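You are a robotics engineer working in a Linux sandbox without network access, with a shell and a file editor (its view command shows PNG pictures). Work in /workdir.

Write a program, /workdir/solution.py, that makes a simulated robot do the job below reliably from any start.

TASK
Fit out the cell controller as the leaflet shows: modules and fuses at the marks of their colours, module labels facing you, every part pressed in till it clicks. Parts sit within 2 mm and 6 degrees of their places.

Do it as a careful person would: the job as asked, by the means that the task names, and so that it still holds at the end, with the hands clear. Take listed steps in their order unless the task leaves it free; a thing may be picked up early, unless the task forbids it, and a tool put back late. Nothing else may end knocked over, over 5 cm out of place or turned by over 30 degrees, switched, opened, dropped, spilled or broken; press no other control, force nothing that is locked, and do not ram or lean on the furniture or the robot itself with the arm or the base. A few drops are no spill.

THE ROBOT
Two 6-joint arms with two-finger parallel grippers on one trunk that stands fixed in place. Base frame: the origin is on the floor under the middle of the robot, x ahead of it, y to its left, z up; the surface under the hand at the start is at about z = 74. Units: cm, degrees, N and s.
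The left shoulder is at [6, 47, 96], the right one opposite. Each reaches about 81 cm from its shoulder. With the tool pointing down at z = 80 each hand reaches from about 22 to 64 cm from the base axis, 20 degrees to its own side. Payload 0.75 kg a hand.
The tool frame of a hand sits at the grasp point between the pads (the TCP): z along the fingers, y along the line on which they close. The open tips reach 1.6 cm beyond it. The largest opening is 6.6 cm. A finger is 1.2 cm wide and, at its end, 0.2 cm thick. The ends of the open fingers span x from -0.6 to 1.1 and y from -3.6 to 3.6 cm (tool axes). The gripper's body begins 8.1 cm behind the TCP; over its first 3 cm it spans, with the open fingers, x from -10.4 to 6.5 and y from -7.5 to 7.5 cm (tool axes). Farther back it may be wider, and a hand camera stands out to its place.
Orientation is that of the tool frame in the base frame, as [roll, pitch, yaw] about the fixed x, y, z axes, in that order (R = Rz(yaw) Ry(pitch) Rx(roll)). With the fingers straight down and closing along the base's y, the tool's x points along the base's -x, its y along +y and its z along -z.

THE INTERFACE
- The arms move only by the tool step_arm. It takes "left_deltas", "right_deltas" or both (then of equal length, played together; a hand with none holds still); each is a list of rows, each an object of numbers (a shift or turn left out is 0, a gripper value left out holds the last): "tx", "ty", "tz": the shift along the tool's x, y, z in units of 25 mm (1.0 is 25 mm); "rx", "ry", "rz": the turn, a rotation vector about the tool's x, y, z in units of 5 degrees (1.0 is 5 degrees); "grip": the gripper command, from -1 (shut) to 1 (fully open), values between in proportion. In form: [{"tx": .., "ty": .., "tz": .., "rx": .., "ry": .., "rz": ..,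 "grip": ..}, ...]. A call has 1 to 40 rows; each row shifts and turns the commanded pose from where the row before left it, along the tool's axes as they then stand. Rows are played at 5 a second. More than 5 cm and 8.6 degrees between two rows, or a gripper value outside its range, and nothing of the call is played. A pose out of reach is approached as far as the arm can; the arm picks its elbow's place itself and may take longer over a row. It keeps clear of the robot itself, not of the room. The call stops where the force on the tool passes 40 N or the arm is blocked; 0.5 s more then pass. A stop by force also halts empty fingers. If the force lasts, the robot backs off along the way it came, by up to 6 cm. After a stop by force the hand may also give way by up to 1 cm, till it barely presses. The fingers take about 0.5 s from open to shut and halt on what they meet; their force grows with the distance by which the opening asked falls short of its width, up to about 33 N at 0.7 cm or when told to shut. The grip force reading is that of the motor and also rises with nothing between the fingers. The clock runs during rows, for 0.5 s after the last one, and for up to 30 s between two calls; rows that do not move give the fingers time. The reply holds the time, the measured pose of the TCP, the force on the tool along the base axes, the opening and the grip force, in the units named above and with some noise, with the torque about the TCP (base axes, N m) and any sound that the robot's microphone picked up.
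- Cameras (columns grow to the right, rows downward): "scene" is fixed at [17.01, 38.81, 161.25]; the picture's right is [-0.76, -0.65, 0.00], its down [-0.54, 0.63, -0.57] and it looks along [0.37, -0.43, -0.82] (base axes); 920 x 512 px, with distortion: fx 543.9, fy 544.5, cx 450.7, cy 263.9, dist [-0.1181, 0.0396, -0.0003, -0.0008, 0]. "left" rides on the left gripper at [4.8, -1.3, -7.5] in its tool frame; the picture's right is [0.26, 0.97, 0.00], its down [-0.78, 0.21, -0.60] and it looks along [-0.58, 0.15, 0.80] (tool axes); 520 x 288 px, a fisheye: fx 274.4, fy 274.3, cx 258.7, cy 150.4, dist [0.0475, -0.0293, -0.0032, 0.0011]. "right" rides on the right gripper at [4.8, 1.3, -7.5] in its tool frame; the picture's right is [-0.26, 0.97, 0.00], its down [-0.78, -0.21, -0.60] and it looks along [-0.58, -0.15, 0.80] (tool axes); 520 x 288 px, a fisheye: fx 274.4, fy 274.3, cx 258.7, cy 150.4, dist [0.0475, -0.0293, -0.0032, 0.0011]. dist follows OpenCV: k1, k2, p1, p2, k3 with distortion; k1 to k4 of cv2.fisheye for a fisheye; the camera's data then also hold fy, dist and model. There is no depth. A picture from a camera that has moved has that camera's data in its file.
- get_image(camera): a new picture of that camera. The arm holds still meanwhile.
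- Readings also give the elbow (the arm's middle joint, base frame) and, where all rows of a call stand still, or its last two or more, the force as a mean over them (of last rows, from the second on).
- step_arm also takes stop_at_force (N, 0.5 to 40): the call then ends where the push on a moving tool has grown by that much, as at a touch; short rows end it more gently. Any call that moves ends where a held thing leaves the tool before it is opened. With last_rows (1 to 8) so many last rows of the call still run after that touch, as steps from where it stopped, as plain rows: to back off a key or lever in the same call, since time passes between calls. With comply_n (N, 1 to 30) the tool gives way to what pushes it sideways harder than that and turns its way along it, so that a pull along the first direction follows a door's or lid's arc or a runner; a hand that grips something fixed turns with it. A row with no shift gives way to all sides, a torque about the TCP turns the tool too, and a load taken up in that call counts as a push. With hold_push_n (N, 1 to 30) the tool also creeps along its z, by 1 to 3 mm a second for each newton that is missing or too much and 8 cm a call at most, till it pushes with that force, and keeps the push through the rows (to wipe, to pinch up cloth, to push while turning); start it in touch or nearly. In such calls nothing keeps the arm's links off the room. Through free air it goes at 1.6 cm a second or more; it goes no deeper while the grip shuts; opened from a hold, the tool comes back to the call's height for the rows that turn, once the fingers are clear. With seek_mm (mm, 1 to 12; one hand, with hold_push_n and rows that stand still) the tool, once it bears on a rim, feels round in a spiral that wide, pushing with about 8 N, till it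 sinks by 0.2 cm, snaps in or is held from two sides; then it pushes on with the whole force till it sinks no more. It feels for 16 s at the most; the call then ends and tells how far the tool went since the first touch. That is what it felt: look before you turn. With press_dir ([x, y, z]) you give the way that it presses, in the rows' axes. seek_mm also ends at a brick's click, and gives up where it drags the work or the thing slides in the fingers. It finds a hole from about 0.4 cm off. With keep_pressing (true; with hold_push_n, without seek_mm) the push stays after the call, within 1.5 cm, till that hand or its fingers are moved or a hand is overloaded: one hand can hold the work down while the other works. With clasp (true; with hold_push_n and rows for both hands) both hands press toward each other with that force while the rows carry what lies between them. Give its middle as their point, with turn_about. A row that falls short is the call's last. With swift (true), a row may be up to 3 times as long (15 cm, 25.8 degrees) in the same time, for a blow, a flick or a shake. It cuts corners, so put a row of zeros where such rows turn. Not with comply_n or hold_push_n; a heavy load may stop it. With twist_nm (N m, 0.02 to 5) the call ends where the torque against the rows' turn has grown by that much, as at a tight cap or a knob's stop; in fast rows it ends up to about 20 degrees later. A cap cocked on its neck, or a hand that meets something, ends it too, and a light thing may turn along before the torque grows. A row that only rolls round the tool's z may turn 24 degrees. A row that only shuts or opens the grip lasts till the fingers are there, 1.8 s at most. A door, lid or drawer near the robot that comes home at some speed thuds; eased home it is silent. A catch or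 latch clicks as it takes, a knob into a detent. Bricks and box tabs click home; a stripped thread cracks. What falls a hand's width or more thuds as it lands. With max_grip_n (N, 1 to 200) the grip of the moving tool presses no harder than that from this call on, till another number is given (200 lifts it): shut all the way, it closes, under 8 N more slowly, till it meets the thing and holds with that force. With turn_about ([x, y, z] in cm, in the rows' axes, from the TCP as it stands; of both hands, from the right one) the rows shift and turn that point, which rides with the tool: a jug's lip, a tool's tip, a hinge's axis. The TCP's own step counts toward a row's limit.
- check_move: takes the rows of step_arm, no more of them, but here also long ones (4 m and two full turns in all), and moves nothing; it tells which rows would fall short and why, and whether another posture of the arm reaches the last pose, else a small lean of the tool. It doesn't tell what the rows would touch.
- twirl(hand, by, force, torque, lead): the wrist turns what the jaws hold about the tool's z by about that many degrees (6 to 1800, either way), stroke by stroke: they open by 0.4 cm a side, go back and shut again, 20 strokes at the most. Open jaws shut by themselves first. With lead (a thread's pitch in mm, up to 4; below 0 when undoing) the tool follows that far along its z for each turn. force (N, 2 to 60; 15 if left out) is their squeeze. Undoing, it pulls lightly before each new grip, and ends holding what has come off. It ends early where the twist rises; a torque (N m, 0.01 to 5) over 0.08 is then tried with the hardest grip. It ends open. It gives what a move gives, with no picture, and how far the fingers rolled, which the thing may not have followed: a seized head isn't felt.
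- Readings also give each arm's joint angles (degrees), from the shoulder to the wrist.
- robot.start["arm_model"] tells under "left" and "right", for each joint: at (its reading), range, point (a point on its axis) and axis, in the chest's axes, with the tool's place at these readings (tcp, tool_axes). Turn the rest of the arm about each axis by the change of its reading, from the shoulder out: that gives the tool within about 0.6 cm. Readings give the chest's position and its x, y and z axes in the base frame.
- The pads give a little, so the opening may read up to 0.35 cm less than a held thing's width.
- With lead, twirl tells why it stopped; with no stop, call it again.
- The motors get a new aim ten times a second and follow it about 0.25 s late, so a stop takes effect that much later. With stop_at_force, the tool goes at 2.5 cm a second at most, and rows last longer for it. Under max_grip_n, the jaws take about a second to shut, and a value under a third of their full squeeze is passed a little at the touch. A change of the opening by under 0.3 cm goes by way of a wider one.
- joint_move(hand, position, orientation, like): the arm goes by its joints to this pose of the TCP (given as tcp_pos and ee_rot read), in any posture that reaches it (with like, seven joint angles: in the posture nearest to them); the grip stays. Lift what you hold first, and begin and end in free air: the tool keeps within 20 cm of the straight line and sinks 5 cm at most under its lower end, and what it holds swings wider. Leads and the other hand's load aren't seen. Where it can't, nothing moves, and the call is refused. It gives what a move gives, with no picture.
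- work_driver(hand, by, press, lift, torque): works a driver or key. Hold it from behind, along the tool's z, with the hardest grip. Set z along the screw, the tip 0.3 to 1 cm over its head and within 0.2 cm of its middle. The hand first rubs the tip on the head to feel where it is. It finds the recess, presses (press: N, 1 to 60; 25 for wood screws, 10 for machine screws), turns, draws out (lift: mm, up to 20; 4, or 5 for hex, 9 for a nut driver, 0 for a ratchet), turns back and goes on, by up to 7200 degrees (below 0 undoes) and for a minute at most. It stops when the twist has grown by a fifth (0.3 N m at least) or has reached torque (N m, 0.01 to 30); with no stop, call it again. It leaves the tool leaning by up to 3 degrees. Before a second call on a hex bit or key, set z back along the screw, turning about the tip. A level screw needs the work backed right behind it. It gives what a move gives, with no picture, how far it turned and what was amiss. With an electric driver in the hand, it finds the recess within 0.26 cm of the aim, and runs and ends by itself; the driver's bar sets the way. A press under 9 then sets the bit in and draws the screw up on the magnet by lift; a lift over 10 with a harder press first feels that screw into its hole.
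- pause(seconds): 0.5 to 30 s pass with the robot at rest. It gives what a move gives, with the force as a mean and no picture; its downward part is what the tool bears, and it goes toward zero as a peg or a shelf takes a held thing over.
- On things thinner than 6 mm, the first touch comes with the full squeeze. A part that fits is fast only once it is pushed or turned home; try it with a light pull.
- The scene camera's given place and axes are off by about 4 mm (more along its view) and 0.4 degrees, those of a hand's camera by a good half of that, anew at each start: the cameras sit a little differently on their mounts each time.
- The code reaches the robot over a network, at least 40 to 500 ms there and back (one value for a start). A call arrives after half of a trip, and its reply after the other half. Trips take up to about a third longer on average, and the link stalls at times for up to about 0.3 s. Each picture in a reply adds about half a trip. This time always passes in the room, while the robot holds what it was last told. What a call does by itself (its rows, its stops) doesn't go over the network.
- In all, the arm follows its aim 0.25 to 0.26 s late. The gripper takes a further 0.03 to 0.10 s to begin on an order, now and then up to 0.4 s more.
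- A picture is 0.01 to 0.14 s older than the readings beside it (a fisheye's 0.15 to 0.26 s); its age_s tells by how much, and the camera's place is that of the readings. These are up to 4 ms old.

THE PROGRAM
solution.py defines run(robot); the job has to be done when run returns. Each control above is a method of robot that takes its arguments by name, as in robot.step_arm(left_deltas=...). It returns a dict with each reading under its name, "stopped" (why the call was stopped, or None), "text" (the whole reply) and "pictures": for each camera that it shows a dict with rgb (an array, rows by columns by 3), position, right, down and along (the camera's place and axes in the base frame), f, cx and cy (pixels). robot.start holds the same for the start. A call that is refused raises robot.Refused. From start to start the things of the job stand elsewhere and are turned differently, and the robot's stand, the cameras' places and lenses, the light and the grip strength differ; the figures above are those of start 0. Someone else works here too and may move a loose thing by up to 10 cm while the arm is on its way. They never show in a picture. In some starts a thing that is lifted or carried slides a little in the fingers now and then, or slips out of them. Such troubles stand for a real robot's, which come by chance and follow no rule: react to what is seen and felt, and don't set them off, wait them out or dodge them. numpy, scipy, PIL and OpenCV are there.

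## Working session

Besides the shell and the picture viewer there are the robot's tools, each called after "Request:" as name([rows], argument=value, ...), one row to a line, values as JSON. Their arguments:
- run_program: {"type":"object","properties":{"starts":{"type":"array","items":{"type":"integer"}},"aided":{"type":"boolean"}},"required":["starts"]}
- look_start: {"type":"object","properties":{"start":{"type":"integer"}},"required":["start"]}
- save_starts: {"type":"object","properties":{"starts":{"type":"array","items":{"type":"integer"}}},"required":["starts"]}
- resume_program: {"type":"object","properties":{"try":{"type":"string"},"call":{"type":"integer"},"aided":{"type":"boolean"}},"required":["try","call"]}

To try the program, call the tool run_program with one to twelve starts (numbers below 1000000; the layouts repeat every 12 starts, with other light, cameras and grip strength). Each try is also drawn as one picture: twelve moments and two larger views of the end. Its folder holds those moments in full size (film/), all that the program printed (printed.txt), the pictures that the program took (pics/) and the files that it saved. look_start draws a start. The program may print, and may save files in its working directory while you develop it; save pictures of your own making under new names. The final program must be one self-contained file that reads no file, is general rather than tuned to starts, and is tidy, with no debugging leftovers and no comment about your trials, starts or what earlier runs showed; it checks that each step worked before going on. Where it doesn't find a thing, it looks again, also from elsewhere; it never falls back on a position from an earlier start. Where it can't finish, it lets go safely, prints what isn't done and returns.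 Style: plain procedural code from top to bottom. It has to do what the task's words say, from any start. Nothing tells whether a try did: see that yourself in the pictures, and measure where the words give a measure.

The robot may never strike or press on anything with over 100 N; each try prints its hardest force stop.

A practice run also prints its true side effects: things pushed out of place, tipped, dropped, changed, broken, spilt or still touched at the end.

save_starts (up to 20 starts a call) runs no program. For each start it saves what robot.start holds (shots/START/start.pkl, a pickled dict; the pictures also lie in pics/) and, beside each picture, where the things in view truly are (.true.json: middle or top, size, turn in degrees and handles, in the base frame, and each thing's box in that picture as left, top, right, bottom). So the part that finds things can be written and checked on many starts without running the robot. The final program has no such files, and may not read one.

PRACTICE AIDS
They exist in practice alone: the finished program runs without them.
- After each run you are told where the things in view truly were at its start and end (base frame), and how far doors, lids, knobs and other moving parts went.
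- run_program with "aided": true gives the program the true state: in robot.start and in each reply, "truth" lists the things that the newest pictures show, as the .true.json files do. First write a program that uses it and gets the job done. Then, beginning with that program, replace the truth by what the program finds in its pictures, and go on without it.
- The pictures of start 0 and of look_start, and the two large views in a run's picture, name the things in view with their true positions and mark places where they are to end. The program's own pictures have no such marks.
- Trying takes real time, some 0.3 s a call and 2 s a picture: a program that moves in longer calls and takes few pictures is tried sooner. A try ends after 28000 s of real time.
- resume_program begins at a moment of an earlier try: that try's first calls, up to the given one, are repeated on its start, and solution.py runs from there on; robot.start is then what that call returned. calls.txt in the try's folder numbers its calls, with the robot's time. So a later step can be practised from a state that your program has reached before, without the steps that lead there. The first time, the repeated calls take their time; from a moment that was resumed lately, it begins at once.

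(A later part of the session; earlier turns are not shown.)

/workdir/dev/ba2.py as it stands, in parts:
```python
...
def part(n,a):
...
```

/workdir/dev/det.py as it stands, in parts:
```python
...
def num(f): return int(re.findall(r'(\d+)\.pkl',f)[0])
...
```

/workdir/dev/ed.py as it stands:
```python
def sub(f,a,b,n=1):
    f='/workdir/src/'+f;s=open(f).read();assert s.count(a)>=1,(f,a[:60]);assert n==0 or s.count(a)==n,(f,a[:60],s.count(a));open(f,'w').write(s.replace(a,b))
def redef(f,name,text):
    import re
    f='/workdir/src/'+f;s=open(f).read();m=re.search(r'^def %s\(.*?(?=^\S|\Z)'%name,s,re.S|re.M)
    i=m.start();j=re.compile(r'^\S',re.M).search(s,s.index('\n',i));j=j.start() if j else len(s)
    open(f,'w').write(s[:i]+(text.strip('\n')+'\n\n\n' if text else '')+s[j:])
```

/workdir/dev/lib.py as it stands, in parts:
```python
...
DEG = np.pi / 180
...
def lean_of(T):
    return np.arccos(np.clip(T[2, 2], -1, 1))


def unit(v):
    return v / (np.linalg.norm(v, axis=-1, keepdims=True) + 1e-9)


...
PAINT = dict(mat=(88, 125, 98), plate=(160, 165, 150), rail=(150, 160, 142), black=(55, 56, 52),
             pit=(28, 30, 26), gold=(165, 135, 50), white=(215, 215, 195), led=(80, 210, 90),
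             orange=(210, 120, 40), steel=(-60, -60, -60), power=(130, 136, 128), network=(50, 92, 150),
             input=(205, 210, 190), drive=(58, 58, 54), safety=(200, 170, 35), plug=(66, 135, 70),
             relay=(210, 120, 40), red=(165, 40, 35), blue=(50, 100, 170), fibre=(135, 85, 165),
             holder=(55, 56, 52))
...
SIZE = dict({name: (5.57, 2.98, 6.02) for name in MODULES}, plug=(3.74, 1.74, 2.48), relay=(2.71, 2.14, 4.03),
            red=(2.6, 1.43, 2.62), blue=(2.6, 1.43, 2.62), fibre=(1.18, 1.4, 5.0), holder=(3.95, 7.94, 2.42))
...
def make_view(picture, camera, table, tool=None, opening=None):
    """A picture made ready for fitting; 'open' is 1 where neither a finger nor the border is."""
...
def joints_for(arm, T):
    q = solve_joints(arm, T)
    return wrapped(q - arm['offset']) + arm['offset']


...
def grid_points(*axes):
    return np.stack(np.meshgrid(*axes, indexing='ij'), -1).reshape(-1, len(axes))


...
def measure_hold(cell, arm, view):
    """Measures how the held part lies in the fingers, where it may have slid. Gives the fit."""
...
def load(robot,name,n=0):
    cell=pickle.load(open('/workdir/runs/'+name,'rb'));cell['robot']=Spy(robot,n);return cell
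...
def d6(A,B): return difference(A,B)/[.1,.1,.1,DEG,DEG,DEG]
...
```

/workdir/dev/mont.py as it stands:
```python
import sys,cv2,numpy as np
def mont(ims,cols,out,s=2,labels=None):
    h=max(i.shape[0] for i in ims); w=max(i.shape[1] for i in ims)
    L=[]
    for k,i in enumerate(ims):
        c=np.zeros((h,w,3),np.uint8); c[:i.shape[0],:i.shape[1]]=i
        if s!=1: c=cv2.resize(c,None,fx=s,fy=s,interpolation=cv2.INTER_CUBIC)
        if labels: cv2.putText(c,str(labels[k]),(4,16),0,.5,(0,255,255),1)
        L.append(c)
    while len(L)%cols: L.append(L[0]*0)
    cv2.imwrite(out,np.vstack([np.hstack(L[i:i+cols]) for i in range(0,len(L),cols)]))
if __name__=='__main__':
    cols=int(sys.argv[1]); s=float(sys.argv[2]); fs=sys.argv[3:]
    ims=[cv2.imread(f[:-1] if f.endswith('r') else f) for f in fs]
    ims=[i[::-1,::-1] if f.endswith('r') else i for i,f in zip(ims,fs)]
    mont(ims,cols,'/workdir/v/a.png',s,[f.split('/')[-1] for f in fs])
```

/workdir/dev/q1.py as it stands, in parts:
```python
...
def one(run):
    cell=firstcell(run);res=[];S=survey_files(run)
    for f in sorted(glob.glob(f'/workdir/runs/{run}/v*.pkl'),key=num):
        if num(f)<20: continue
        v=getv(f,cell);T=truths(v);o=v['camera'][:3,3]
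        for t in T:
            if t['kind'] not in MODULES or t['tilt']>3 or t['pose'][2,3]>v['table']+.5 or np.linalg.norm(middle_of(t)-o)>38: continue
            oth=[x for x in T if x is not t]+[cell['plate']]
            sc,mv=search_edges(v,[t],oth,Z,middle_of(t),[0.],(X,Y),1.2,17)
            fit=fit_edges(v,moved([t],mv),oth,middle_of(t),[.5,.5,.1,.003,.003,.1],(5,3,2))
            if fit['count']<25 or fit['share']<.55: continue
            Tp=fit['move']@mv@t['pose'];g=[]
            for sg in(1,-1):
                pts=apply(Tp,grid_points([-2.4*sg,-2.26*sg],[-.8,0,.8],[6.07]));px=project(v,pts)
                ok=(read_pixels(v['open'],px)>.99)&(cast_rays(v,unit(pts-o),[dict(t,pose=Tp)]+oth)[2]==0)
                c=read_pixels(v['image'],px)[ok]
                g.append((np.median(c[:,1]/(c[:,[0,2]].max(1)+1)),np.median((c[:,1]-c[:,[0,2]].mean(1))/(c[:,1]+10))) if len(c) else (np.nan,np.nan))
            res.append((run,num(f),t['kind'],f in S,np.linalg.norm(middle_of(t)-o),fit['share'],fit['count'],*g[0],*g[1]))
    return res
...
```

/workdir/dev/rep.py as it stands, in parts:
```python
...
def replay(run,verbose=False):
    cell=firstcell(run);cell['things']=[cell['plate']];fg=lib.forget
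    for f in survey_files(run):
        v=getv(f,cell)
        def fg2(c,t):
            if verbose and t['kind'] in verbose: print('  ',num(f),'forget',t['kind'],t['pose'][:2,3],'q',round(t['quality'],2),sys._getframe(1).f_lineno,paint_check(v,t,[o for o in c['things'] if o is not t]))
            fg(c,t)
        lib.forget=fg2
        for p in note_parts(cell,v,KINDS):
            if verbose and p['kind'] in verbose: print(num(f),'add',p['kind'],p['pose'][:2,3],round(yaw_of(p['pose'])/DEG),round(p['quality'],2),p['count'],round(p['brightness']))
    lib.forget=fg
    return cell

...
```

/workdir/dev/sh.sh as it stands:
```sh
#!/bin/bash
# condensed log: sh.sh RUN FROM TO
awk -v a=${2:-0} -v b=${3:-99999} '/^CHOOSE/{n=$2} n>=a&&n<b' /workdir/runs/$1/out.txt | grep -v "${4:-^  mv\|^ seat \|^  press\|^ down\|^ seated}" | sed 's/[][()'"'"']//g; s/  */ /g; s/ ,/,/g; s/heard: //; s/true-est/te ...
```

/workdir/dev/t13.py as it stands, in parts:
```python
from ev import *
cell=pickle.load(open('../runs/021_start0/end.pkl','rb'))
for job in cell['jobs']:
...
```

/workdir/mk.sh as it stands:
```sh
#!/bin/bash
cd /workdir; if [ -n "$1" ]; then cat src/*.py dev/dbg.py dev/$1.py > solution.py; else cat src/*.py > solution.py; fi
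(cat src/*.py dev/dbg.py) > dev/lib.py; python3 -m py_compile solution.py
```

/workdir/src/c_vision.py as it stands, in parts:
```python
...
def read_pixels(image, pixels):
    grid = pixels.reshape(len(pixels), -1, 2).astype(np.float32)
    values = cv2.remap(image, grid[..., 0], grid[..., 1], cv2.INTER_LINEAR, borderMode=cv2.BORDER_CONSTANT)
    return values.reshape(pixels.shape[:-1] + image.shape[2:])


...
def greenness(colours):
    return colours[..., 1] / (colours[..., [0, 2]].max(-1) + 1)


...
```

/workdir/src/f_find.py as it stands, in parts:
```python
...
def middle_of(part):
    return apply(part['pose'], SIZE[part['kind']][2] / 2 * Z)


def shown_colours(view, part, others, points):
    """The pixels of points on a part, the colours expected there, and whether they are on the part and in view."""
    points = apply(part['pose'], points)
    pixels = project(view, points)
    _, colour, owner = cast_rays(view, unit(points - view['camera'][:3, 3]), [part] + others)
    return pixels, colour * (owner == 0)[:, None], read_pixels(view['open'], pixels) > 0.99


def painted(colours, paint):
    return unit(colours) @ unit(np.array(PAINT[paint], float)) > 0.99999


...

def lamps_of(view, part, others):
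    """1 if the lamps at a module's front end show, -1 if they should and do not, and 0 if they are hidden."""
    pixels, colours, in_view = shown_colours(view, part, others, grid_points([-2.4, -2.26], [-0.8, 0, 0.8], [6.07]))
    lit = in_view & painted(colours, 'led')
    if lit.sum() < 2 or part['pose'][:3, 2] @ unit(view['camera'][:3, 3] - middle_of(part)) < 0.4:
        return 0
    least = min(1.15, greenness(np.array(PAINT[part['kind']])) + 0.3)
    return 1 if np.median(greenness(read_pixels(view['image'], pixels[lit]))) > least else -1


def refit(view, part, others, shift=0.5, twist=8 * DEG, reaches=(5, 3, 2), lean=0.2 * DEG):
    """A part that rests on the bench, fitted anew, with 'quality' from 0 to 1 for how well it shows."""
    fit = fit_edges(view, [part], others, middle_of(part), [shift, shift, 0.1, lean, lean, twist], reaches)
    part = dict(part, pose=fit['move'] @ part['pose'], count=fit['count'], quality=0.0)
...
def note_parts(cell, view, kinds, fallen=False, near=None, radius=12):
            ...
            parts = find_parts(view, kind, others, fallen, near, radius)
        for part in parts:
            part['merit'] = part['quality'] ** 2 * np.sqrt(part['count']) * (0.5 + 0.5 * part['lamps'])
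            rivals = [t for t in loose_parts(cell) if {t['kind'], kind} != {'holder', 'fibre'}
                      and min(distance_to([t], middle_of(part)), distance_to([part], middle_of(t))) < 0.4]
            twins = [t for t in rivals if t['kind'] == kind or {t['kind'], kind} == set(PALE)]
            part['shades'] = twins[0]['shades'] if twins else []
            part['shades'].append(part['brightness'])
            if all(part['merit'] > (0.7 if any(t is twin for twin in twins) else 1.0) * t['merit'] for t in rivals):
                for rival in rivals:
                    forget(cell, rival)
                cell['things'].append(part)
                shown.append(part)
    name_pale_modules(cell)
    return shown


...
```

```bash
cd /workdir/dev; sed -i "s/p\['count'\],round(p\['brightness'\]))/p['count'],round(p['brightness']),p['lamps'])/" rep.py; python3 rep.py 023_start16 input power | grep "add" & python3 rep.py 023_start22 input power relay | grep "add" > /tmp/o; wait; cat /tmp/o
```

```text
30 add power [41.99 13.97] 7 0.84 65 155 1
30 add input [38.9  23.83] 30 0.8 37 185 1
69 add power [42.   14.38] 7 0.81 78 167 1
69 add input [38.84 24.38] 29 0.72 69 200 1
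71 add power [41.93 14.36] 8 0.95 75 167 1
73 add input [38.8  24.45] 30 0.77 76 225 1
75 add power [41.99 14.3 ] 8 0.87 102 159 1
75 add input [38.84 24.3 ] 29 0.8 83 225 1
77 add power [42.01 14.29] 7 0.84 76 156 1
79 add power [42.22 14.46] 7 0.86 72 149 1
79 add input [39.81 24.85] -150 0.72 66 207 1
30 add power [39.72  5.76] 25 0.87 82 150 1
30 add relay [ 45.35 -17.11] -31 0.91 34 133 1
32 add power [39.68  5.71] 25 0.89 43 143 1
32 add relay [ 45.31 -17.06] -34 0.94 56 132 1
34 add relay [ 59.18 -23.3 ] -8 0.96 44 123 1
34 add relay [ 45.34 -16.93] -33 0.93 46 125 1
36 add relay [ 59.21 -23.43] -12 0.97 36 127 1
38 add relay [ 45.34 -17.03] -34 0.89 29 158 1
40 add relay [ 59.21 -23.4 ] -12 0.96 33 138 1
40 add relay [ 45.36 -17.07] -34 0.94 35 132 1
40 add relay [ 59.28 -34.6 ] -21 0.91 30 136 1
42 add relay [ 59.22 -23.41] -8 0.97 36 125 1
42 add relay [ 59.25 -34.56] -20 0.97 41 138 1
44 add relay [ 59.31 -23.43] -11 0.98 32 132 1
44 add relay [ 59.31 -34.6 ] -19 0.97 27 131 1
46 add relay [ 45.34 -17.05] -31 0.98 24 137 1
46 add relay [ 59.21 -23.42] -11 0.98 40 121 1
69 add power [39.63  5.71] 26 0.98 59 167 1
69 add input [39.96 20.87] -4 0.67 73 225 1
69 add relay [ 59.17 -23.36] -10 0.97 44 136 1
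69 add relay [ 45.29 -17.  ] -33 0.95 46 148 1
71 add input [40.06 20.9 ] -3 0.76 48 225 1
71 add relay [ 45.4  -17.14] -34 0.97 41 139 1
73 add power [39.84  5.34] 26 0.85 59 168 1
75 add relay [ 45.56 -17.25] -18 0.91 37 142 1
77 add power [39.79  5.44] 26 0.92 67 144 1
77 add relay [ 59.47 -24.11] -12 0.95 49 136 1
77 add relay [ 45.48 -17.69] -21 0.92 25 146 1
79 add input [40.04 20.8 ] -4 0.66 60 225 1
79 add relay [ 59.22 -23.74] -9 0.95 41 147 1
81 add input [40.78 20.67] 177 0.67 50 225 1
85 add relay [ 59.01 -23.61] -11 0.94 60 149 1
```

```bash
cd /workdir/dev; sed -i "s|np.median((c\[:,1\]-c\[:,\[0,2\]\].mean(1))/(c\[:,1\]+10))|np.median(c[:,1])|" q1.py; python3 q1.py | sed 's/share.*|//'
```

```text
power 0 80  front [135.55 156.36 163.1  191.47] back [162.51 172.13 178.67 225.  ]
power 1 24  front [167.21 169.4  173.8  191.9 ] back [165.98 183.38 184.66 184.84]
network 0 122  front [130.26 148.6  162.24 195.46] back [107.1  118.79 127.87 129.72]
network 1 59  front [122.49 131.96 136.64 201.24] back [ 97.44 111.3  119.69 124.4 ]
input 0 109  front [123.29 137.78 156.43 184.51] back [225.   225.   236.53 236.9 ]
input 1 50  front [151.25 151.39 163.68 183.63] back [225.   245.61 260.39 260.44]
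drive 0 150  front [140.27 144.46 159.53 190.32] back [69.14 84.21 89.99 90.86]
drive 1 53  front [114.66 116.59 136.63 169.88] back [ 75.47  89.81 103.23 112.86]
safety 0 110  front [135.67 157.15 167.67 190.3 ] back [193.38 225.   225.   235.54]
safety 1 51  front [113.12 119.12 125.64 153.74] back [176.59 205.03 225.   225.  ]
```

```bash
cd /workdir/dev; sed -i "s|np.median(c\[:,1\]))|np.median(c[:,1])-np.median(read_pixels(v['image'],project(v,apply(Tp,grid_points([-2.4*sg,-2.26*sg],[-.4,.4],[6.05]))))[:,1]))|" q1.py; python3 q1.py | sed 's/share.*|//'
```

```text
power 0 80  front [51.5  59.42 74.8  97.78] back [ 0.56  3.68  4.9  32.01]
power 1 24  front [ 81.96  87.11  96.14 109.92] back [-0.05  0.6   0.98  1.21]
network 0 122  front [  5.29  28.18  68.87 111.04] back [ 7.08  9.47 54.34 77.29]
network 1 59  front [ 76.39  87.05  91.07 116.65] back [2.07 3.8  5.81 7.02]
input 0 109  front [-29.42  -7.89  51.38 100.48] back [ 0.    2.53 13.04 82.51]
input 1 50  front [  6.09  81.25 104.44 125.78] back [0.   1.15 3.97 4.13]
drive 0 150  front [ -2.6    7.42  59.46 107.56] back [ 0.07  1.18  2.36 35.31]
drive 1 53  front [ 90.01  93.27 102.67 120.71] back [0.1  1.03 1.45 2.31]
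safety 0 110  front [  4.29  49.86  70.73 108.32] back [ 1.19  6.92 26.39 48.18]
safety 1 51  front [ 70.44  82.68  86.22 111.2 ] back [ 0.    2.75 17.09 78.16]
```

```bash
cd /workdir/dev; python3 - <<'E'
from ed import *
redef('f_find.py','lamps_of','''
def lamps_of(view, part, others):
    """1 if the three lamps at a module's front end show, -1 if they should and do not, and 0 if that is unsure."""
    strip = grid_points([-2.4, -2.26], np.linspace(-0.8, 0.8, 5), [6.07])
    pixels, colours, in_view = shown_colours(view, part, others, strip)
    on_lamp = np.arange(10) % 5 % 2 == 0
    lit, seen = on_lamp & in_view & painted(colours, 'led'), read_pixels(view['image'], pixels)
    if lit.sum() < 2 or part['pose'][:3, 2] @ unit(view['camera'][:3, 3] - middle_of(part)) < 0.4:
        return 0
    if np.median(greenness(seen[lit])) < min(1.15, greenness(np.array(PAINT[part['kind']])) + 0.3):
        return -1
    return int(np.median(seen[lit, 1]) > np.median(seen[~on_lamp, 1]) + 20)
''')
sub('f_find.py',"if all(part['merit'] > (0.7 if any(t is twin for twin in twins) else 1.0) * t['merit'] for t in rivals):","if all(part['merit'] > t['merit'] for t in rivals):")
E
../mk.sh tr; W=210 ./sh.sh 023_start21 115 160; echo; W=170 ./sh.sh 023_start15 455 500 "^zz" | grep -B28 -A6 UNSUITED
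```

```text
CHOOSE 127 253.4 14:22 network module 0.4 right, True, 45, 2.98, 1., 0.3, -1.6, 0., 5., 40.18, -0.18, 74.1, 58.44, -1.61, 75.45, 5.2
 spot 130 False 40.18 -0.18 74.1 -15.0 0.2
 pick 130 False 5.97 False
 spot 134 False 39.93 0.04 74.1 -14.7 0.2
 spot 136 True 37.02 0.98 77.03 165.7 0.0
SEARCH 136 network 1 False 37.02, 0.98, 77.03, 1., -0., -0., 0.79
CHOOSE 136 270.8 14:23 network module 0.1 None
 spot 140 False 40.01 0.12 74.12 -14.7 0.2
 spot 142 False 37.02 0.99 76.94 165.5 0.2
SEARCH 144 network 1 False 40.1, 0.16, 74.12, -0., -0., 1., 0.98
CHOOSE 144 279.6 14:23 network module 0.4 right, True, 45, 2.98, 1., 0.3, -1.6, 0., 5., 40.1, 0.16, 74.12, 58.44, -1.61, 75.45, 5.2
 spot 146 False 40.1 0.16 74.12 -14.9 0.2
 pick 146 False 6.0 False
SEARCH 149 network 0 False 39.89, -0.21, 74.11, -0., 0., 1., 0.99
CHOOSE 149 292.5 14:23 network module 0.4 right, True, 45, 2.98, 1., 0.3, -1.6, 0., 5., 39.89, -0.21, 74.11, 58.44, -1.61, 75.45, 5.2
 spot 152 True 39.99 0.19 74.09 -14.7 0.1
 pick 156 True 2.92 -1.79 0. 4.89
 hold 159 0.81 179 0.71 -0.79 -0.14 -0.86 0.08 -1.26 te 4.15 2.64 -1.1 tilt 7/7
 hold 172 0.78 165 1.34 0.29 2.01 0.68 -2.41 0.34 te 4.72 3.43 -0.94 tilt 10/9
 # 182 snap
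 # 184 pop
RESULT network module True snap, pop 1
 # 192 snap
REPRESS 193 power module snap 0

CHOOSE 460 1007.6 14:31 plug of the input module 0.5 right, True, 35, 1.74, 1., 1., 0., 0., 1.95, 40.37, -15.4, 74.14, 59.66, -5.87, 80.66, 1.0
 spot 463 True 40.37 -15.38 74.2 -35.1 0.1
 pick 469 True 1.68 0.07 -0. 1.88
 hold 472 0.86 96 -0.19 -0.18 0.29 -0.01 -0.49 -0.05 te -3.13 -1.18 -0.9 tilt 9/10
 seat 472 -0.43 -0.29 -0.21 0.12 -0.11 0.15
 mv 473 aim -2.5 -2.5 5. at -1.2 -2.9 2.6 rot 9. -4.5 -0.1 F -0.9 -0.3 1.1
 mv 474 aim -2.5 -2.5 -4.5 at -2.5 -2.5 -0.6 rot 9.2 -4.8 -0. F -2.2 -1.4 4.7
 # 475 pop
 mv 475 aim 1.5 1.5 -7.5 at 0.7 1.3 -5.6 rot 8. -4. 0.1 F 0.6 0.8 2.2
 mv 476 aim 0.7 0.7 -8.5 at 0.2 0.9 -4.8 rot 0.4 -0.3 -0.1 F -5.4 -5.3 3.7
 mv 477 aim -0.5 -0.5 -9. at -0.1 0.4 -4.6 rot 0.3 -0.3 0.1 F -6.2 -5.8 2.7
 # 478 snap
 press 478 -0.02 -0.03 1.08 0.04 -0.04 0.15 q1 60.0
 seated -0.02 -0.03 1.08 0.04 -0.04 0.15
RESULT plug of the input module True pop, snap 1
 seat 483 -0.82 -1.7 -0.23 -0.13 0.09 -0.15
 # 489 snap
 press 489 None q1 52.6
REPRESS 490 input module snap 0
CHOOSE 490 1072.0 14:31 plug of the drive module 0.5 right, True, 40, 3.74, 1., 1., 0., 0., 1.95, 39.78, -31.3, 74.03, 59.69, -10.47, 80.66, 3.0
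 spot 492 True 39.88 -31.55 74.09 14.7 0.1
 pick 498 True 3.67 0. 0.05 1.84
 hold 501 0.74 106 0.33 9.57 2.22 24.79 -0.17 1.84 te -4.95 -4.51 -3.39 tilt 9/34
 seat 501 1.17 -0.26 -0.9 0.15 -0.06 0.04
 UNSUITED
RESULT plug of the drive module False snap 0
 hold 504 0.79 116 -8.99 -9.2 1.19 -19.49 19.62 0.05 te -3.53 0.42 -5.12 tilt 27/27
 down 509 35.03 0.59 74.04
```

```bash
cd /workdir/dev; grep -h " hold" ../runs/02[23]_*/out.txt | awk '{print $3}' | sort -n | awk '{a[NR]=$1}END{print NR,a[1],a[5],a[10],a[20],a[50],a[int(NR/2)]}'; grep -H " hold" ../runs/02[23]_*/out.txt | sed 's/[][]//g; s/  */ /g; s/..\/runs\///; s/\/out.txt//' | awk '{m=0;for(i=9;i<=11;i++){a=$i<0?-$i:$i;if(a>m)m=a};t=0;for(i=6;i<=8;i++){a=$i<0?-$i:$i;if(a>t)t=a}; if(m>6||t>5||$4<0.55)print}'; W=170 ./sh.sh 023_start17 480 530 "^zz" | grep -B18 -A6 UNSUITED; rm -f ../v/a.png; python3 mont.py 2 .75 ../runs/023_start15/s501.png ../runs/023_start15/s472.png
```

```text
427 0.26 0.5 0.63 0.68 0.73 0.85
022_start1:STOCK 70 37 55.49 -5.75 73.98 ( 0.82, -0.08, 0.18, -1.13, 0.62, 3.1 ), (-0.56, -0.21, 0.11, 2.06, -0.36, -1.38) blue 59.6 -33.3 -15 q0.86 n29; drive 48.7 10.6 16 q0.93 n112; fibre 67.4 20.6 15 q0.93 n20; fibre 68.4 16.8 15 q0.90 n14; holder 67.9 18.6 15 q0.96 n68; input 50.6 26.3 -18 q0.95 n67; network 43.7 18.7 -28 q0.98 n121; plug 42.2 -32.8 7 q0.75 n46; plug 53.3 -42.6 10 q0.78 n42; plug 59.4 -21.4 -14 q0.84 n31; plug 44.6 -19.4 14 q0.81 n22; red 64.8 -25.1 -2 q0.98 n22; relay 59.1 -28.5 -4 q0.98 n52; relay 43.9 -29.1 -10 q0.96 n51; relay 44.7 -14.2 33 q0.96 n49; safety 59.4 20.8 6 q0.93 n116
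022_start1: hold 508 0.78 28 -2.82 1.1 -1.02 -0.19 7.11 1.21 true-est 1.38 -3.69 2.52 tilt 11/9
022_start2:STOCK 73 41 55.13 -5.56 74.15 ( 1.83, -0.15, 0.06, -3.04, 2.75, -2.3 ), (-0.02, -0.34, 0.14, 1.53, -0.49, 0.75) blue 63.4 -22.4 -6 q0.98 n33; drive 49.1 10.4 -23 q0.93 n126; fibre 69.1 21.8 6 q0.88 n11; fibre 69.5 17.8 5 q0.86 n8; holder 69.3 19.8 5 q0.95 n82; network 49.5 20.0 5 q0.97 n76; plug 54.8 -39.0 15 q0.63 n43; plug 40.6 -29.8 1 q0.91 n28; plug 41.0 -37.0 30 q0.81 n37; plug 55.8 -23.8 5 q0.83 n30; power 43.9 2.2 12 q0.89 n47; red 49.7 -27.5 -17 q0.94 n33; relay 61.0 -39.3 22 q0.98 n45; relay 44.7 -19.4 -16 q0.98 n48; relay 45.2 -10.2 -32 q0.90 n30; safety 60.4 13.0 8 q0.95 n88
022_start5:STOCK 70 36 55.04 -6.44 73.99 (-1.03, 0.16, -0.07, 1.3 , -0.89, -1.4 ), ( 0.3 , 0.18, 0.05, -2.31, 1.31, -0.39) blue 63.9 -29.6 10 q0.99 n32; drive 55.9 10.4 -2 q0.82 n51; fibre 66.5 17.8 26 q0.86 n16; fibre 68.2 14.2 27 q0.70 n19; holder 67.4 15.9 26 q0.93 n38; input 49.4 28.4 -162 q0.81 n107; network 39.6 9.6 2 q0.96 n63; plug 48.9 -24.9 -4 q0.87 n48; plug 59.5 -37.9 22 q0.70 n43; plug 50.7 -30.1 31 q0.93 n44; power 48.1 12.1 -17 q0.80 n87; red 56.7 -29.9 7 q0.97 n31; red 71.5 39.1 30 q0.65 n15; relay 54.0 -39.4 -14 q0.98 n28; relay 43.4 -18.8 -9 q0.98 n51; relay 54.3 -23.3 -33 q0.98 n50; safety 58.3 23.6 25 q0.97 n114
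022_start6:STOCK 70 35 54.78 -6.28 73.85 ( 0.29, 0.06, 0.25, -1.21, 1.2 , -0.84), ( 0.97, 0.29, -0.16, -3.13, 2.22, 2.83) blue 64.5 -34.7 -10 q0.98 n19; blue 69.0 44.6 2 q0.59 n25; drive 46.7 11.5 -17 q0.98 n73; fibre 67.7 22.7 15 q0.87 n17; fibre 68.7 18.9 15 q0.72 n9; holder 68.3 20.8 15 q0.98 n55; input 40.7 18.5 35 q0.77 n79; network 53.1 21.6 -23 q0.99 n54; plug 42.3 -28.4 -8 q0.87 n60; plug 56.6 -39.3 -16 q0.80 n54; plug 57.6 -29.4 11 q0.81 n37; plug 40.6 -14.6 4 q0.86 n33; power 36.7 5.3 8 q0.96 n43; red 60.2 -23.3 -28 q0.97 n28; relay 62.5 -40.0 18 q0.98 n34; relay 65.7 -17.9 17 q0.98 n62; relay 54.6 -21.3 22 q0.93 n45; safety 57.6 11.4 7 q0.93 n82
022_start6: hold 196 0.48 129 0. 0. 0. 0. 0. 0. true-est 6.99 2.78 0.88 tilt 8/8
022_start7:STOCK 70 36 55.03 -5.85 73.97 (-0.23, -0.09, 0.34, 0.91, 0.77, -2.85), (-1.39, -0.6 , 0.55, 3.81, 0.94, 0.02) blue 70.5 -31.4 -8 q0.81 n26; drive 53.4 13.8 -19 q0.86 n122; fibre 65.8 17.5 4 q0.90 n15; fibre 66.0 13.5 6 q0.77 n20; holder 65.9 15.5 5 q0.98 n59; input 37.0 15.7 13 q0.91 n109; network 51.6 21.2 -21 q0.99 n79; plug 44.9 -42.3 -11 q0.80 n49; plug 41.8 -33.0 34 q0.78 n58; plug 47.6 -20.4 8 q0.95 n57; plug 48.8 -25.5 -8 q0.87 n34; power 42.8 1.6 14 q0.96 n41; red 52.5 -30.1 19 q0.98 n38; relay 43.3 -25.0 -21 q0.98 n53; relay 58.6 -28.9 18 q0.82 n38; relay 55.5 -21.2 -15 q0.98 n35; safety 59.5 24.2 -20 q0.89 n146
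022_start8:STOCK 73 38 55.89 -5.41 73.83 (-0.77, 0.66, -0.59, 4.21, 0.13, 0.4 ), ( 0.66, 0.2 , -0.09, -0.22, -2.74, 0.18) blue 55.1 -33.3 18 q0.99 n35; drive 51.3 12.5 10 q0.96 n88; fibre 66.5 20.9 3 q0.87 n16; fibre 66.7 17.0 3 q0.84 n13; holder 66.6 18.9 3 q0.98 n52; input 46.4 27.3 18 q0.81 n94; network 49.3 18.5 -8 q0.86 n71; plug 52.0 -43.9 24 q0.81 n46; plug 41.2 -33.9 32 q0.76 n36; plug 41.0 -12.6 1 q0.86 n32; plug 40.6 -22.0 -25 q0.83 n37; power 41.0 14.2 -12 q0.85 n127; red 61.8 -25.8 -31 q0.97 n20; relay 69.4 -30.7 -2 q0.98 n36; relay 56.5 -22.6 -17 q0.98 n43; relay 63.4 -20.8 30 q0.95 n41; safety 59.7 22.3 -1 q0.94 n97
022_start8: hold 573 0.26 9 0. 0. 0. 0. 0. 0. true-est -5.12 -4.26 1.11 tilt 11/11
023_start12:STOCK 82 52 55.68 -5.95 74.21 ( 0.61, -0.09, -0.24, -1.37, -0.42, -0.7 ), (-1. , -0.42, 0.21, 2.71, -0.81, -2.69) blue 54.0 -35.6 -14 q0.98 n19; drive 52.3 10.6 33 q0.95 n95; fibre 66.3 18.3 2 q0.85 n15; fibre 66.4 21.9 4 q0.65 n13; holder 66.5 19.8 1 q0.99 n28; input 42.9 25.5 26 q0.97 n72; network 42.2 18.9 16 q0.96 n85; plug 41.0 -20.8 -12 q0.83 n43; plug 42.3 -25.3 24 q0.81 n32; plug 40.5 -36.2 38 q0.78 n53; plug 47.1 -31.0 -14 q0.82 n30; power 43.4 12.4 -29 q0.80 n85; red 69.2 -22.4 -12 q0.96 n33; relay 59.6 -34.6 -4 q0.98 n27; relay 45.2 -12.5 4 q0.95 n48; relay 56.7 -25.6 32 q0.95 n51; safety 58.2 18.7 -17 q0.95 n86
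023_start13:STOCK 85 51 55.38 -5.9 74.04 ( 0.7 , -0.05, 0.13, -1.21, 0.71, 2.96), (-0.65, -0.15, 0.1 , 2.12, -0.41, -1.5 ) blue 59.6 -33.3 -14 q0.99 n22; drive 48.6 10.4 16 q0.95 n89; fibre 68.4 16.5 16 q0.77 n12; fibre 67.3 20.4 17 q0.70 n8; holder 67.9 18.5 16 q0.93 n45; input 50.6 26.2 -18 q0.75 n63; network 43.5 18.7 -28 q0.98 n79; plug 53.3 -42.7 10 q0.88 n38; plug 42.3 -33.1 16 q0.84 n22; plug 44.4 -19.4 11 q0.86 n24; plug 59.3 -21.4 -14 q0.85 n38; red 64.9 -25.6 -5 q0.97 n37; relay 43.8 -29.1 -8 q0.98 n47; relay 44.6 -14.2 32 q0.97 n49; relay 58.9 -28.4 -3 q0.98 n53; safety 59.4 20.7 6 q0.89 n113
023_start13: hold 151 0.93 222 -6.16 -0.24 -4.11 -0.19 6.78 0.87 true-est 0.45 0.05 -0.28 tilt 8/7
023_start14:STOCK 82 56 55.15 -5.47 74.05 ( 1.79, -0.28, 0.31, -3.09, 2.68, -2.32), ( 0.1 , -0.31, 0.26, 1.49, -0.5 , 1. ) blue 63.7 -22.4 -9 q0.98 n35; drive 49.1 10.5 -22 q0.96 n113; fibre 69.1 21.9 5 q0.98 n10; fibre 69.5 17.9 6 q0.88 n10; holder 69.3 19.9 5 q0.98 n68; input 51.8 26.1 -12 q0.84 n94; network 49.5 20.2 6 q0.98 n79; plug 55.0 -38.8 17 q0.84 n28; plug 40.9 -36.4 31 q0.93 n33; plug 40.5 -29.2 -2 q0.74 n24; plug 56.1 -23.8 9 q0.87 n41; power 44.0 2.4 13 q0.90 n89; red 49.7 -27.2 -19 q0.97 n32; relay 61.2 -39.1 22 q0.99 n21; relay 45.0 -10.0 -22 q0.94 n57; relay 44.7 -19.0 -10 q0.92 n39; safety 60.4 13.1 8 q0.98 n77
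023_start14: hold 216 0.5 137 0.71 0.49 1.82 -0.63 -0.96 -0.59 true-est 1.88 -6.22 -0.15 tilt 8/8
023_start15:STOCK 82 48 55.74 -5.89 74.04 ( 0.36, -0.09, -0.09, -0.9 , -0.74, 0.22), ( 1.45, 0.15, -0.15, -3.43, -1.75, -4.91) blue 53.4 -23.0 -2 q0.97 n33; blue 53.0 -21.8 -0 q0.98 n33; drive 53.6 10.4 -36 q0.86 n93; fibre 73.2 16.1 -8 q0.85 n15; fibre 72.6 22.0 -4 q0.86 n17; fibre 71.9 17.7 -7 q0.75 n9; holder 72.3 20.0 -8 q0.87 n71; input 60.8 28.1 3 q0.73 n59; network 43.3 18.3 -17 q0.95 n77; plug 41.6 -23.1 40 q0.88 n35; plug 53.1 -39.4 16 q0.90 n46; plug 40.1 -32.6 13 q0.75 n45; plug 39.8 -31.3 15 q0.88 n42; plug 41.0 -21.8 39 q0.86 n36; plug 40.5 -15.5 -36 q0.81 n32; power 43.3 8.5 -31 q0.98 n100; red 60.8 -23.5 18 q0.96 n20; red 60.2 -22.4 21 q0.97 n30; relay 57.5 -34.3 6 q0.83 n39; relay 54.9 -27.8 14 q0.95 n42; relay 65.9 -12.8 6 q0.95 n51; safety 64.8 10.9 9 q0.93 n117
023_start15: hold 501 0.74 106 0.33 9.57 2.22 24.79 -0.17 1.84 true-est -4.95 -4.51 -3.39 tilt 9/34
023_start15: hold 504 0.79 116 -8.99 -9.2 1.19 -19.49 19.62 0.05 true-est -3.53 0.42 -5.12 tilt 27/27
023_start15: hold 665 0.4 17 0. 0. 0. 0. 0. 0. true-est -3.94 -0.55 0.5 tilt 12/11
023_start16:STOCK 85 51 55.3 -5.9 74.08 ( 0.41, 0.27, -0.19, -0.36, 0.77, 0.62), (-0.38, -0.04, -0.37, 1.42, 0.51, -2.73) blue 52.0 -28.7 -23 q0.98 n28; drive 50.5 14.0 12 q0.85 n99; fibre 65.7 23.7 -0 q0.89 n23; fibre 65.7 19.6 0 q0.79 n9; holder 65.6 21.8 0 q0.89 n80; input 38.8 24.3 29 q0.80 n83; network 48.9 23.9 16 q0.88 n81; plug 44.4 -39.7 -27 q0.87 n45; plug 45.2 -32.4 -23 q0.78 n28; plug 42.5 -21.1 9 q0.88 n35; plug 46.9 -26.9 20 q0.67 n32; power 42.2 14.5 7 q0.86 n72; red 63.3 -21.0 -26 q0.89 n25; relay 54.4 -36.8 -24 q0.87 n28; relay 54.6 -22.1 35 q0.97 n62; relay 57.2 -28.1 -3 q0.93 n48; safety 63.0 14.6 -1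 q0.88 n93
023_start16: hold 156 0.71 237 0.9 0.93 -5.44 0.91 -0.73 -0.11 true-est -0.79 0.12 -1.22 tilt 1/2
023_start16: hold 618 0.41 15 0. 0. 0. 0. 0. 0. true-est 0.69 -1.43 -1.38 tilt 11/11
023_start17:STOCK 82 52 55.18 -6.42 73.71 (-0.96, 0.48, -0.35, 1.27, -0.86, -1.51), ( 0.28, 0.34, 0.06, -2.22, 1.13, -0.55) blue 64.0 -29.5 11 q0.98 n35; drive 55.9 11.1 -1 q0.91 n86; fibre 66.6 17.8 27 q0.97 n17; fibre 68.4 14.2 26 q0.79 n18; holder 67.5 16.0 26 q0.95 n64; input 48.9 28.2 17 q0.67 n78; network 39.6 10.1 3 q0.96 n108; plug 35.1 -26.6 -21 q0.74 n47; plug 59.5 -37.8 22 q0.70 n36; plug 50.9 -30.2 33 q0.79 n37; plug 49.0 -24.6 -6 q0.74 n38; power 48.3 12.1 -17 q0.83 n57; red 56.8 -29.9 17 q0.90 n31; relay 54.1 -39.1 -12 q0.98 n52; relay 43.7 -18.9 -8 q0.97 n47; relay 54.4 -23.3 -31 q0.97 n48; safety 58.5 23.6 25 q0.98 n87
023_start18:STOCK 82 50 54.81 -6.23 73.82 ( 0.41, 0.14, 0.11, -1.21, 1.24, -0.71), ( 0.84, 0.37, -0.24, -3.11, 2.23, 2.89) blue 64.5 -34.6 -10 q0.98 n29; fibre 69.6 17.6 13 q0.73 n13; fibre 68.7 19.0 15 q0.75 n11; fibre 67.7 22.8 15 q0.74 n10; holder 68.2 20.9 15 q0.98 n65; input 40.7 18.7 35 q0.72 n84; network 53.3 21.9 -22 q0.98 n74; plug 41.1 -15.1 5 q0.81 n49; plug 56.5 -39.2 -15 q0.73 n23; plug 42.0 -27.8 -9 q0.86 n31; plug 57.7 -28.9 12 q0.80 n34; red 60.5 -23.2 -22 q0.98 n33; relay 62.5 -39.9 17 q0.98 n25; relay 54.8 -21.3 28 q0.98 n33; relay 65.8 -17.8 14 q0.90 n55; safety 57.8 11.5 7 q0.96 n88
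023_start18: hold 586 0.51 24 0.7 -0.34 0.11 -0.38 -0.8 -0.05 true-est 5.59 2.99 1.05 tilt 11/12
023_start19:STOCK 85 52 54.99 -5.98 74.1 (-0.26, -0.18, 0.32, 0.96, 0.81, -3.02), (-1.56, -0.64, 0.57, 3.82, 0.91, -0.04) blue 70.4 -31.4 -9 q0.99 n30; drive 53.4 13.8 -19 q0.96 n93; fibre 64.3 14.6 6 q0.92 n18; fibre 63.9 18.6 4 q0.87 n18; fibre 65.7 17.4 6 q0.98 n13; fibre 66.1 13.4 6 q0.98 n15; holder 66.0 15.3 4 q0.98 n25; input 37.0 15.4 13 q0.64 n47; network 51.6 21.1 -21 q0.92 n82; plug 47.6 -20.4 7 q0.93 n46; plug 44.9 -42.4 -11 q0.83 n55; plug 42.2 -34.0 30 q0.88 n39; plug 48.6 -25.9 -11 q0.76 n35; power 42.8 1.6 14 q0.95 n100; red 52.4 -30.5 14 q0.97 n36; relay 43.2 -25.3 -21 q0.94 n59; relay 58.4 -29.3 16 q0.98 n50; relay 55.4 -21.4 -16 q0.96 n55; safety 59.4 24.1 -20 q0.97 n101
023_start20:STOCK 85 50 55.95 -5.19 73.69 (-0.71, 0.55, -0.26, 4.26, -0.01, -0.09), ( 0.81, 0.29, -0.13, -0.12, -2.73, -0.03) blue 80.1 -11.8 9 q0.67 n15; blue 55.2 -33.3 19 q0.98 n35; drive 51.1 12.8 10 q0.88 n124; fibre 67.3 16.0 2 q0.87 n19; fibre 66.6 17.2 2 q0.89 n21; fibre 66.4 21.2 3 q0.99 n9; holder 66.5 19.2 3 q0.87 n67; input 46.3 27.4 18 q0.98 n61; network 49.2 18.8 -8 q0.98 n50; plug 40.8 -21.9 -25 q0.84 n39; plug 52.2 -43.8 25 q0.81 n36; plug 41.3 -33.8 27 q0.95 n38; plug 40.9 -12.2 -2 q0.83 n24; power 41.0 14.3 -12 q0.85 n84; red 61.7 -25.5 -36 q0.97 n21; relay 69.2 -29.7 -1 q0.98 n43; relay 63.2 -20.3 30 q0.98 n47; relay 56.4 -22.1 -17 q0.96 n61; safety 59.7 22.6 -0 q0.90 n97
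023_start20: hold 130 0.93 197 -9.26 -0.18 -5.33 -0.81 11.31 0.91 true-est -4.35 -7.88 2.74 tilt 10/10
023_start21:STOCK 85 52 54.93 -6.21 74.1 ( 0.95, -0.26, -0.11, -3.4 , 1.37, -4.22), (-0.72, -0.14, 0. , 0.9 , 2.73, 2.1 ) blue 59.8 -31.9 -16 q0.99 n15; drive 53.5 11.1 -31 q0.88 n93; fibre 64.8 19.7 1 q0.97 n17; fibre 66.0 19.3 2 q0.73 n13; fibre 65.5 23.2 2 q0.98 n15; holder 65.6 21.4 2 q0.86 n77; input 39.3 12.3 -1 q0.82 n78; network 40.9 20.9 32 q0.98 n79; plug 37.2 -20.9 -21 q0.86 n61; plug 39.1 -32.7 -22 q0.94 n65; plug 43.3 -41.0 31 q0.91 n28; plug 48.7 -26.1 -4 q0.81 n43; power 37.8 5.9 -7 q0.90 n71; red 63.1 -23.2 9 q0.97 n35; relay 43.4 -23.3 -13 q0.98 n40; relay 54.7 -32.3 -11 q0.97 n34; relay 53.8 -25.3 28 q0.97 n42; safety 57.4 22.8 -1 q0.97 n128
023_start21: hold 636 0.82 33 -3.45 0.77 -1.1 -0.2 6.16 1.09 true-est 7.12 1.71 1.01 tilt 11/9
023_start22:STOCK 85 51 55.49 -5.58 74.02 (-0.4 , 0.38, -0.51, 2.33, 0.75, -1.59), ( 2.12, 0.35, -0.33, -4.47, -1.68, -4.95) blue 66.0 -28.7 -33 q0.98 n27; blue 65.2 -26.6 -32 q0.98 n30; fibre 68.8 24.9 2 q0.98 n16; fibre 68.8 20.9 -0 q0.88 n9; holder 68.7 22.9 -0 q0.97 n75; input 40.0 20.8 -4 q0.66 n60; network 47.8 20.7 14 q0.94 n88; plug 42.6 -24.9 17 q0.77 n54; plug 40.2 -33.6 -3 q0.92 n67; plug 45.8 -38.3 12 q0.78 n25; plug 39.8 -32.2 -1 q0.90 n40; plug 45.4 -36.7 7 q0.85 n32; plug 41.9 -23.6 24 q0.90 n28; plug 55.3 -29.4 14 q0.81 n37; power 39.8 5.4 26 q0.92 n67; red 67.8 -18.7 -2 q0.92 n24; red 66.6 -16.6 -2 q0.97 n37; relay 59.7 -36.6 -22 q0.97 n27; relay 45.5 -17.7 -21 q0.92 n25; relay 59.0 -23.6 -11 q0.94 n60; safety 61.6 14.0 -33 q0.98 n89
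023_start23:STOCK 85 53 55.5 -5.65 73.95 (0.15, 0.09, 0.01, 0.86, 0.43, 3.7 ), ( 0.99, 0.2 , -0.26, -1.71, -1.35, -1.17) blue 66.5 -22.0 -10 q0.95 n23; drive 52.7 13.2 -24 q0.97 n86; fibre 69.9 24.0 -26 q0.98 n12; fibre 68.2 20.4 -24 q0.98 n16; holder 69.0 22.2 -25 q0.97 n75; input 58.6 25.4 18 q0.98 n114; network 48.9 22.2 8 q0.93 n91; plug 50.4 -36.9 23 q0.89 n47; plug 49.3 -23.0 10 q0.87 n48; plug 58.3 -31.9 15 q0.85 n30; plug 38.6 -23.2 21 q0.86 n31; power 41.6 12.2 -22 q0.82 n93; red 52.8 -26.0 -18 q0.98 n41; relay 57.4 -38.7 -22 q0.92 n46; relay 65.6 -16.9 33 q0.98 n54; relay 57.5 -22.6 -14 q0.98 n63; safety 58.8 19.5 -13 q0.97 n88
```

View /workdir/v/a.png

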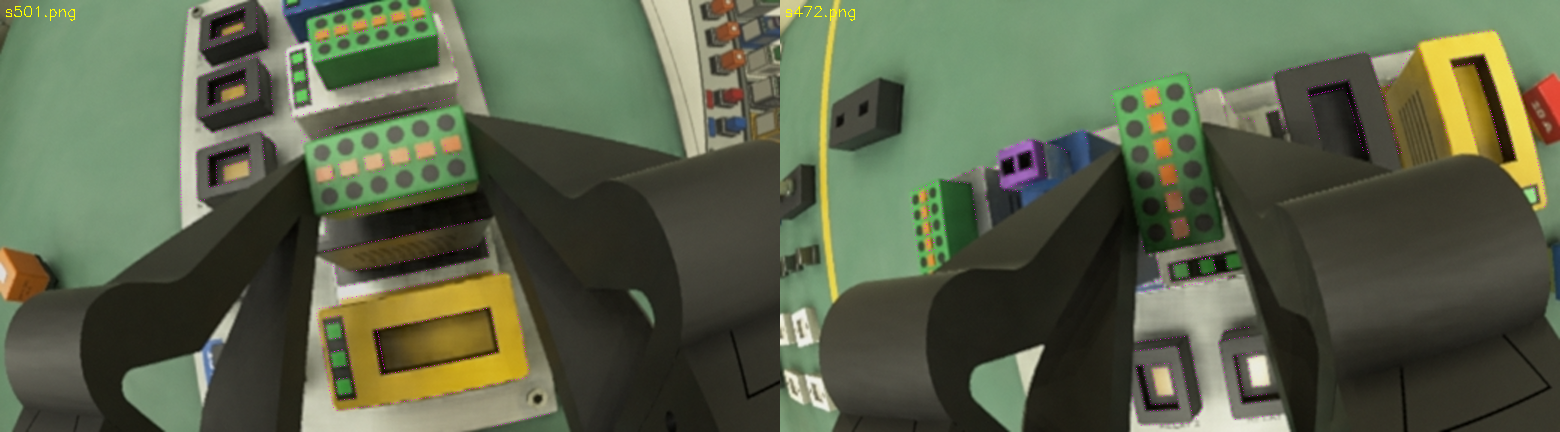

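```bash
cd /workdir/dev; cat > h1.py <<'E'
from det import *
import lib
def one(run):
    cells=sorted(glob.glob(f'/workdir/runs/{run}/cell*.pkl'),key=num);out=[]
    for f in sorted(glob.glob(f'/workdir/runs/{run}/s[0-9]*.pkl'),key=num):
        v=pickle.load(open(f,'rb'))
        if 'prior' not in v: continue
        cell=pickle.load(open([c for c in cells if num(c)<num(f)][-1],'rb'));side,kind,ih,op=v['prior'];arm=cell['arms'][side=='right']
        v=make_view(v,v['camera'],v['table'],v['tool'],v['opening']);arm['read']=joints_for(arm,v['tool'])-arm['offset']
        arm['held']=dict(kind=kind,in_hand=ih);log=[];fe=lib.fit_edges
        def fe2(*a,**k): r=fe(*a,**k);log.append((round(float(r['share']),2),r['count']));return r
        lib.fit_edges=fe2;r=measure_hold(cell,arm,v);lib.fit_edges=fe
        T=v['tool'];d=d6(T@arm['held']['in_hand'],T@ih);LAST['truth']=v['truth']
        tt=[t for t in v['truth'] or [] if np.linalg.norm(t['centre']-middle_of(arm['held']))<2]
        out.append((run,num(f),kind,log,d,(tt[0]['tilt']-lean_of(arm['held']['pose'])/DEG) if tt else np.nan,(tt[0]['centre']-middle_of(arm['held']))*10 if tt else np.full(3,np.nan),r['share']))
    return out
if __name__=='__main__':
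    R=sum(Pool(2).map(one,[f'023_start{i}' for i in range(12,24)]+[f'022_start{i}' for i in(1,2,5,6,7,8)]),[])
    for run in {r[0] for r in R}:
        b=np.nanmedian([r[6] for r in R if r[0]==run],0)
        for r in R:
            if r[0]==run: r[6][:]-=b
    for k in SIZE:
        G=[r for r in R if r[2]==k]
        if G: print(k,len(G),'share',np.percentile([r[7] for r in G],[0,10,50]),'rms',np.sqrt(np.nanmean([r[6]**2 for r in G],0)),'tilt',np.sqrt(np.nanmean([r[5]**2 for r in G])).round(1))
    for r in R:
        if r[7]<.62 or abs(r[4][3:]).max()>6 or abs(r[4][:3]).max()>4.5 or abs(r[5])>4: print(r[0][9:],r[1],r[2],r[3],r[4].round(0),round(r[5]),r[6].round(0))
E
time python3 h1.py
```

```text
power 18 share [0.74 0.75 0.83] rms [0.89 1.69 0.73] tilt 1.4
network 19 share [0.78 0.82 0.89] rms [0.86 0.41 0.39] tilt 0.5
input 20 share [0.68 0.76 0.83] rms [0.46 1.02 0.91] tilt 1.5
drive 17 share [0.48 0.55 0.71] rms [0.8  0.79 1.02] tilt 1.0
safety 21 share [0.69 0.71 0.8 ] rms [1.15 0.93 1.14] tilt 0.8
plug 72 share [0.71 0.83 0.9 ] rms [0.78 0.82 0.83] tilt 3.0
relay 57 share [0.69 0.75 0.87] rms [0.74 0.61 1.02] tilt 0.7
red 17 share [0.26 0.64 0.86] rms [1.12 0.64 1.17] tilt 0.7
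blue 18 share [0.4  0.62 0.81] rms [1.12 0.87 1.33] tilt 1.0
fibre 37 share [0.75 0.87 0.93] rms [0.75 0.77 0.92] tilt 0.7
13 151 network [(0.93, 222), (0.77, 265)] [-6. -0. -4. -0.  7.  1.] 1 [1. 0. 0.]
14 216 drive [(0.5, 137), (0.48, 130), (0.62, 171)] [ 1.  0.  2. -1. -1. -1.] 0 [-1. -1.  1.]
15 501 plug [(0.47, 67), (0.47, 67), (0.74, 106)] [ 0. 10.  2. 25. -0.  2.] -25 [-1. -4. -3.]
15 665 blue [(0.4, 17), (0.37, 15), (0.35, 19)] [0. 0. 0. 0. 0. 0.] 1 [-0.  0.  1.]
16 618 blue [(0.37, 16), (0.41, 15), (0.6, 28)] [0. 0. 0. 0. 0. 0.] 0 [ 0. -1. -0.]
18 586 red [(0.51, 24), (0.4, 22), (0.55, 32)] [ 1. -0.  0. -0. -1. -0.] -1 [-1.  0. -1.]
20 130 network [(0.44, 111), (0.42, 100), (0.93, 197)] [-9. -0. -5. -1. 11.  1.] 0 [ 1. -1. -0.]
21 243 drive [(0.61, 170), (0.61, 170), (0.6, 168)] [-1. -1.  0. -0.  1.  0.] 1 [1. 1. 1.]
21 636 blue [(0.76, 35), (0.82, 33)] [-3.  1. -1. -0.  6.  1.] 2 [ 2. -1.  2.]
1 508 blue [(0.78, 28), (0.65, 30)] [-3.  1. -1. -0.  7.  1.] 2 [ 2. -1.  2.]
2 223 drive [(0.44, 117), (0.58, 167), (0.57, 167)] [-0. -4.  1. -4. -0. -0.] 3 [-1.  2.  0.]
6 196 drive [(0.46, 126), (0.48, 129), (0.63, 177)] [0. 0. 0. 0. 0. 0.] 0 [ 0.  0. -1.]
8 573 red [(0.26, 9), (0.26, 9), (0.88, 7)] [0. 0. 0. 0. 0. 0.] 0 [-1.  1. -0.]
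real	0m14.962s
user	0m25.244s
sys	0m0.897s
```

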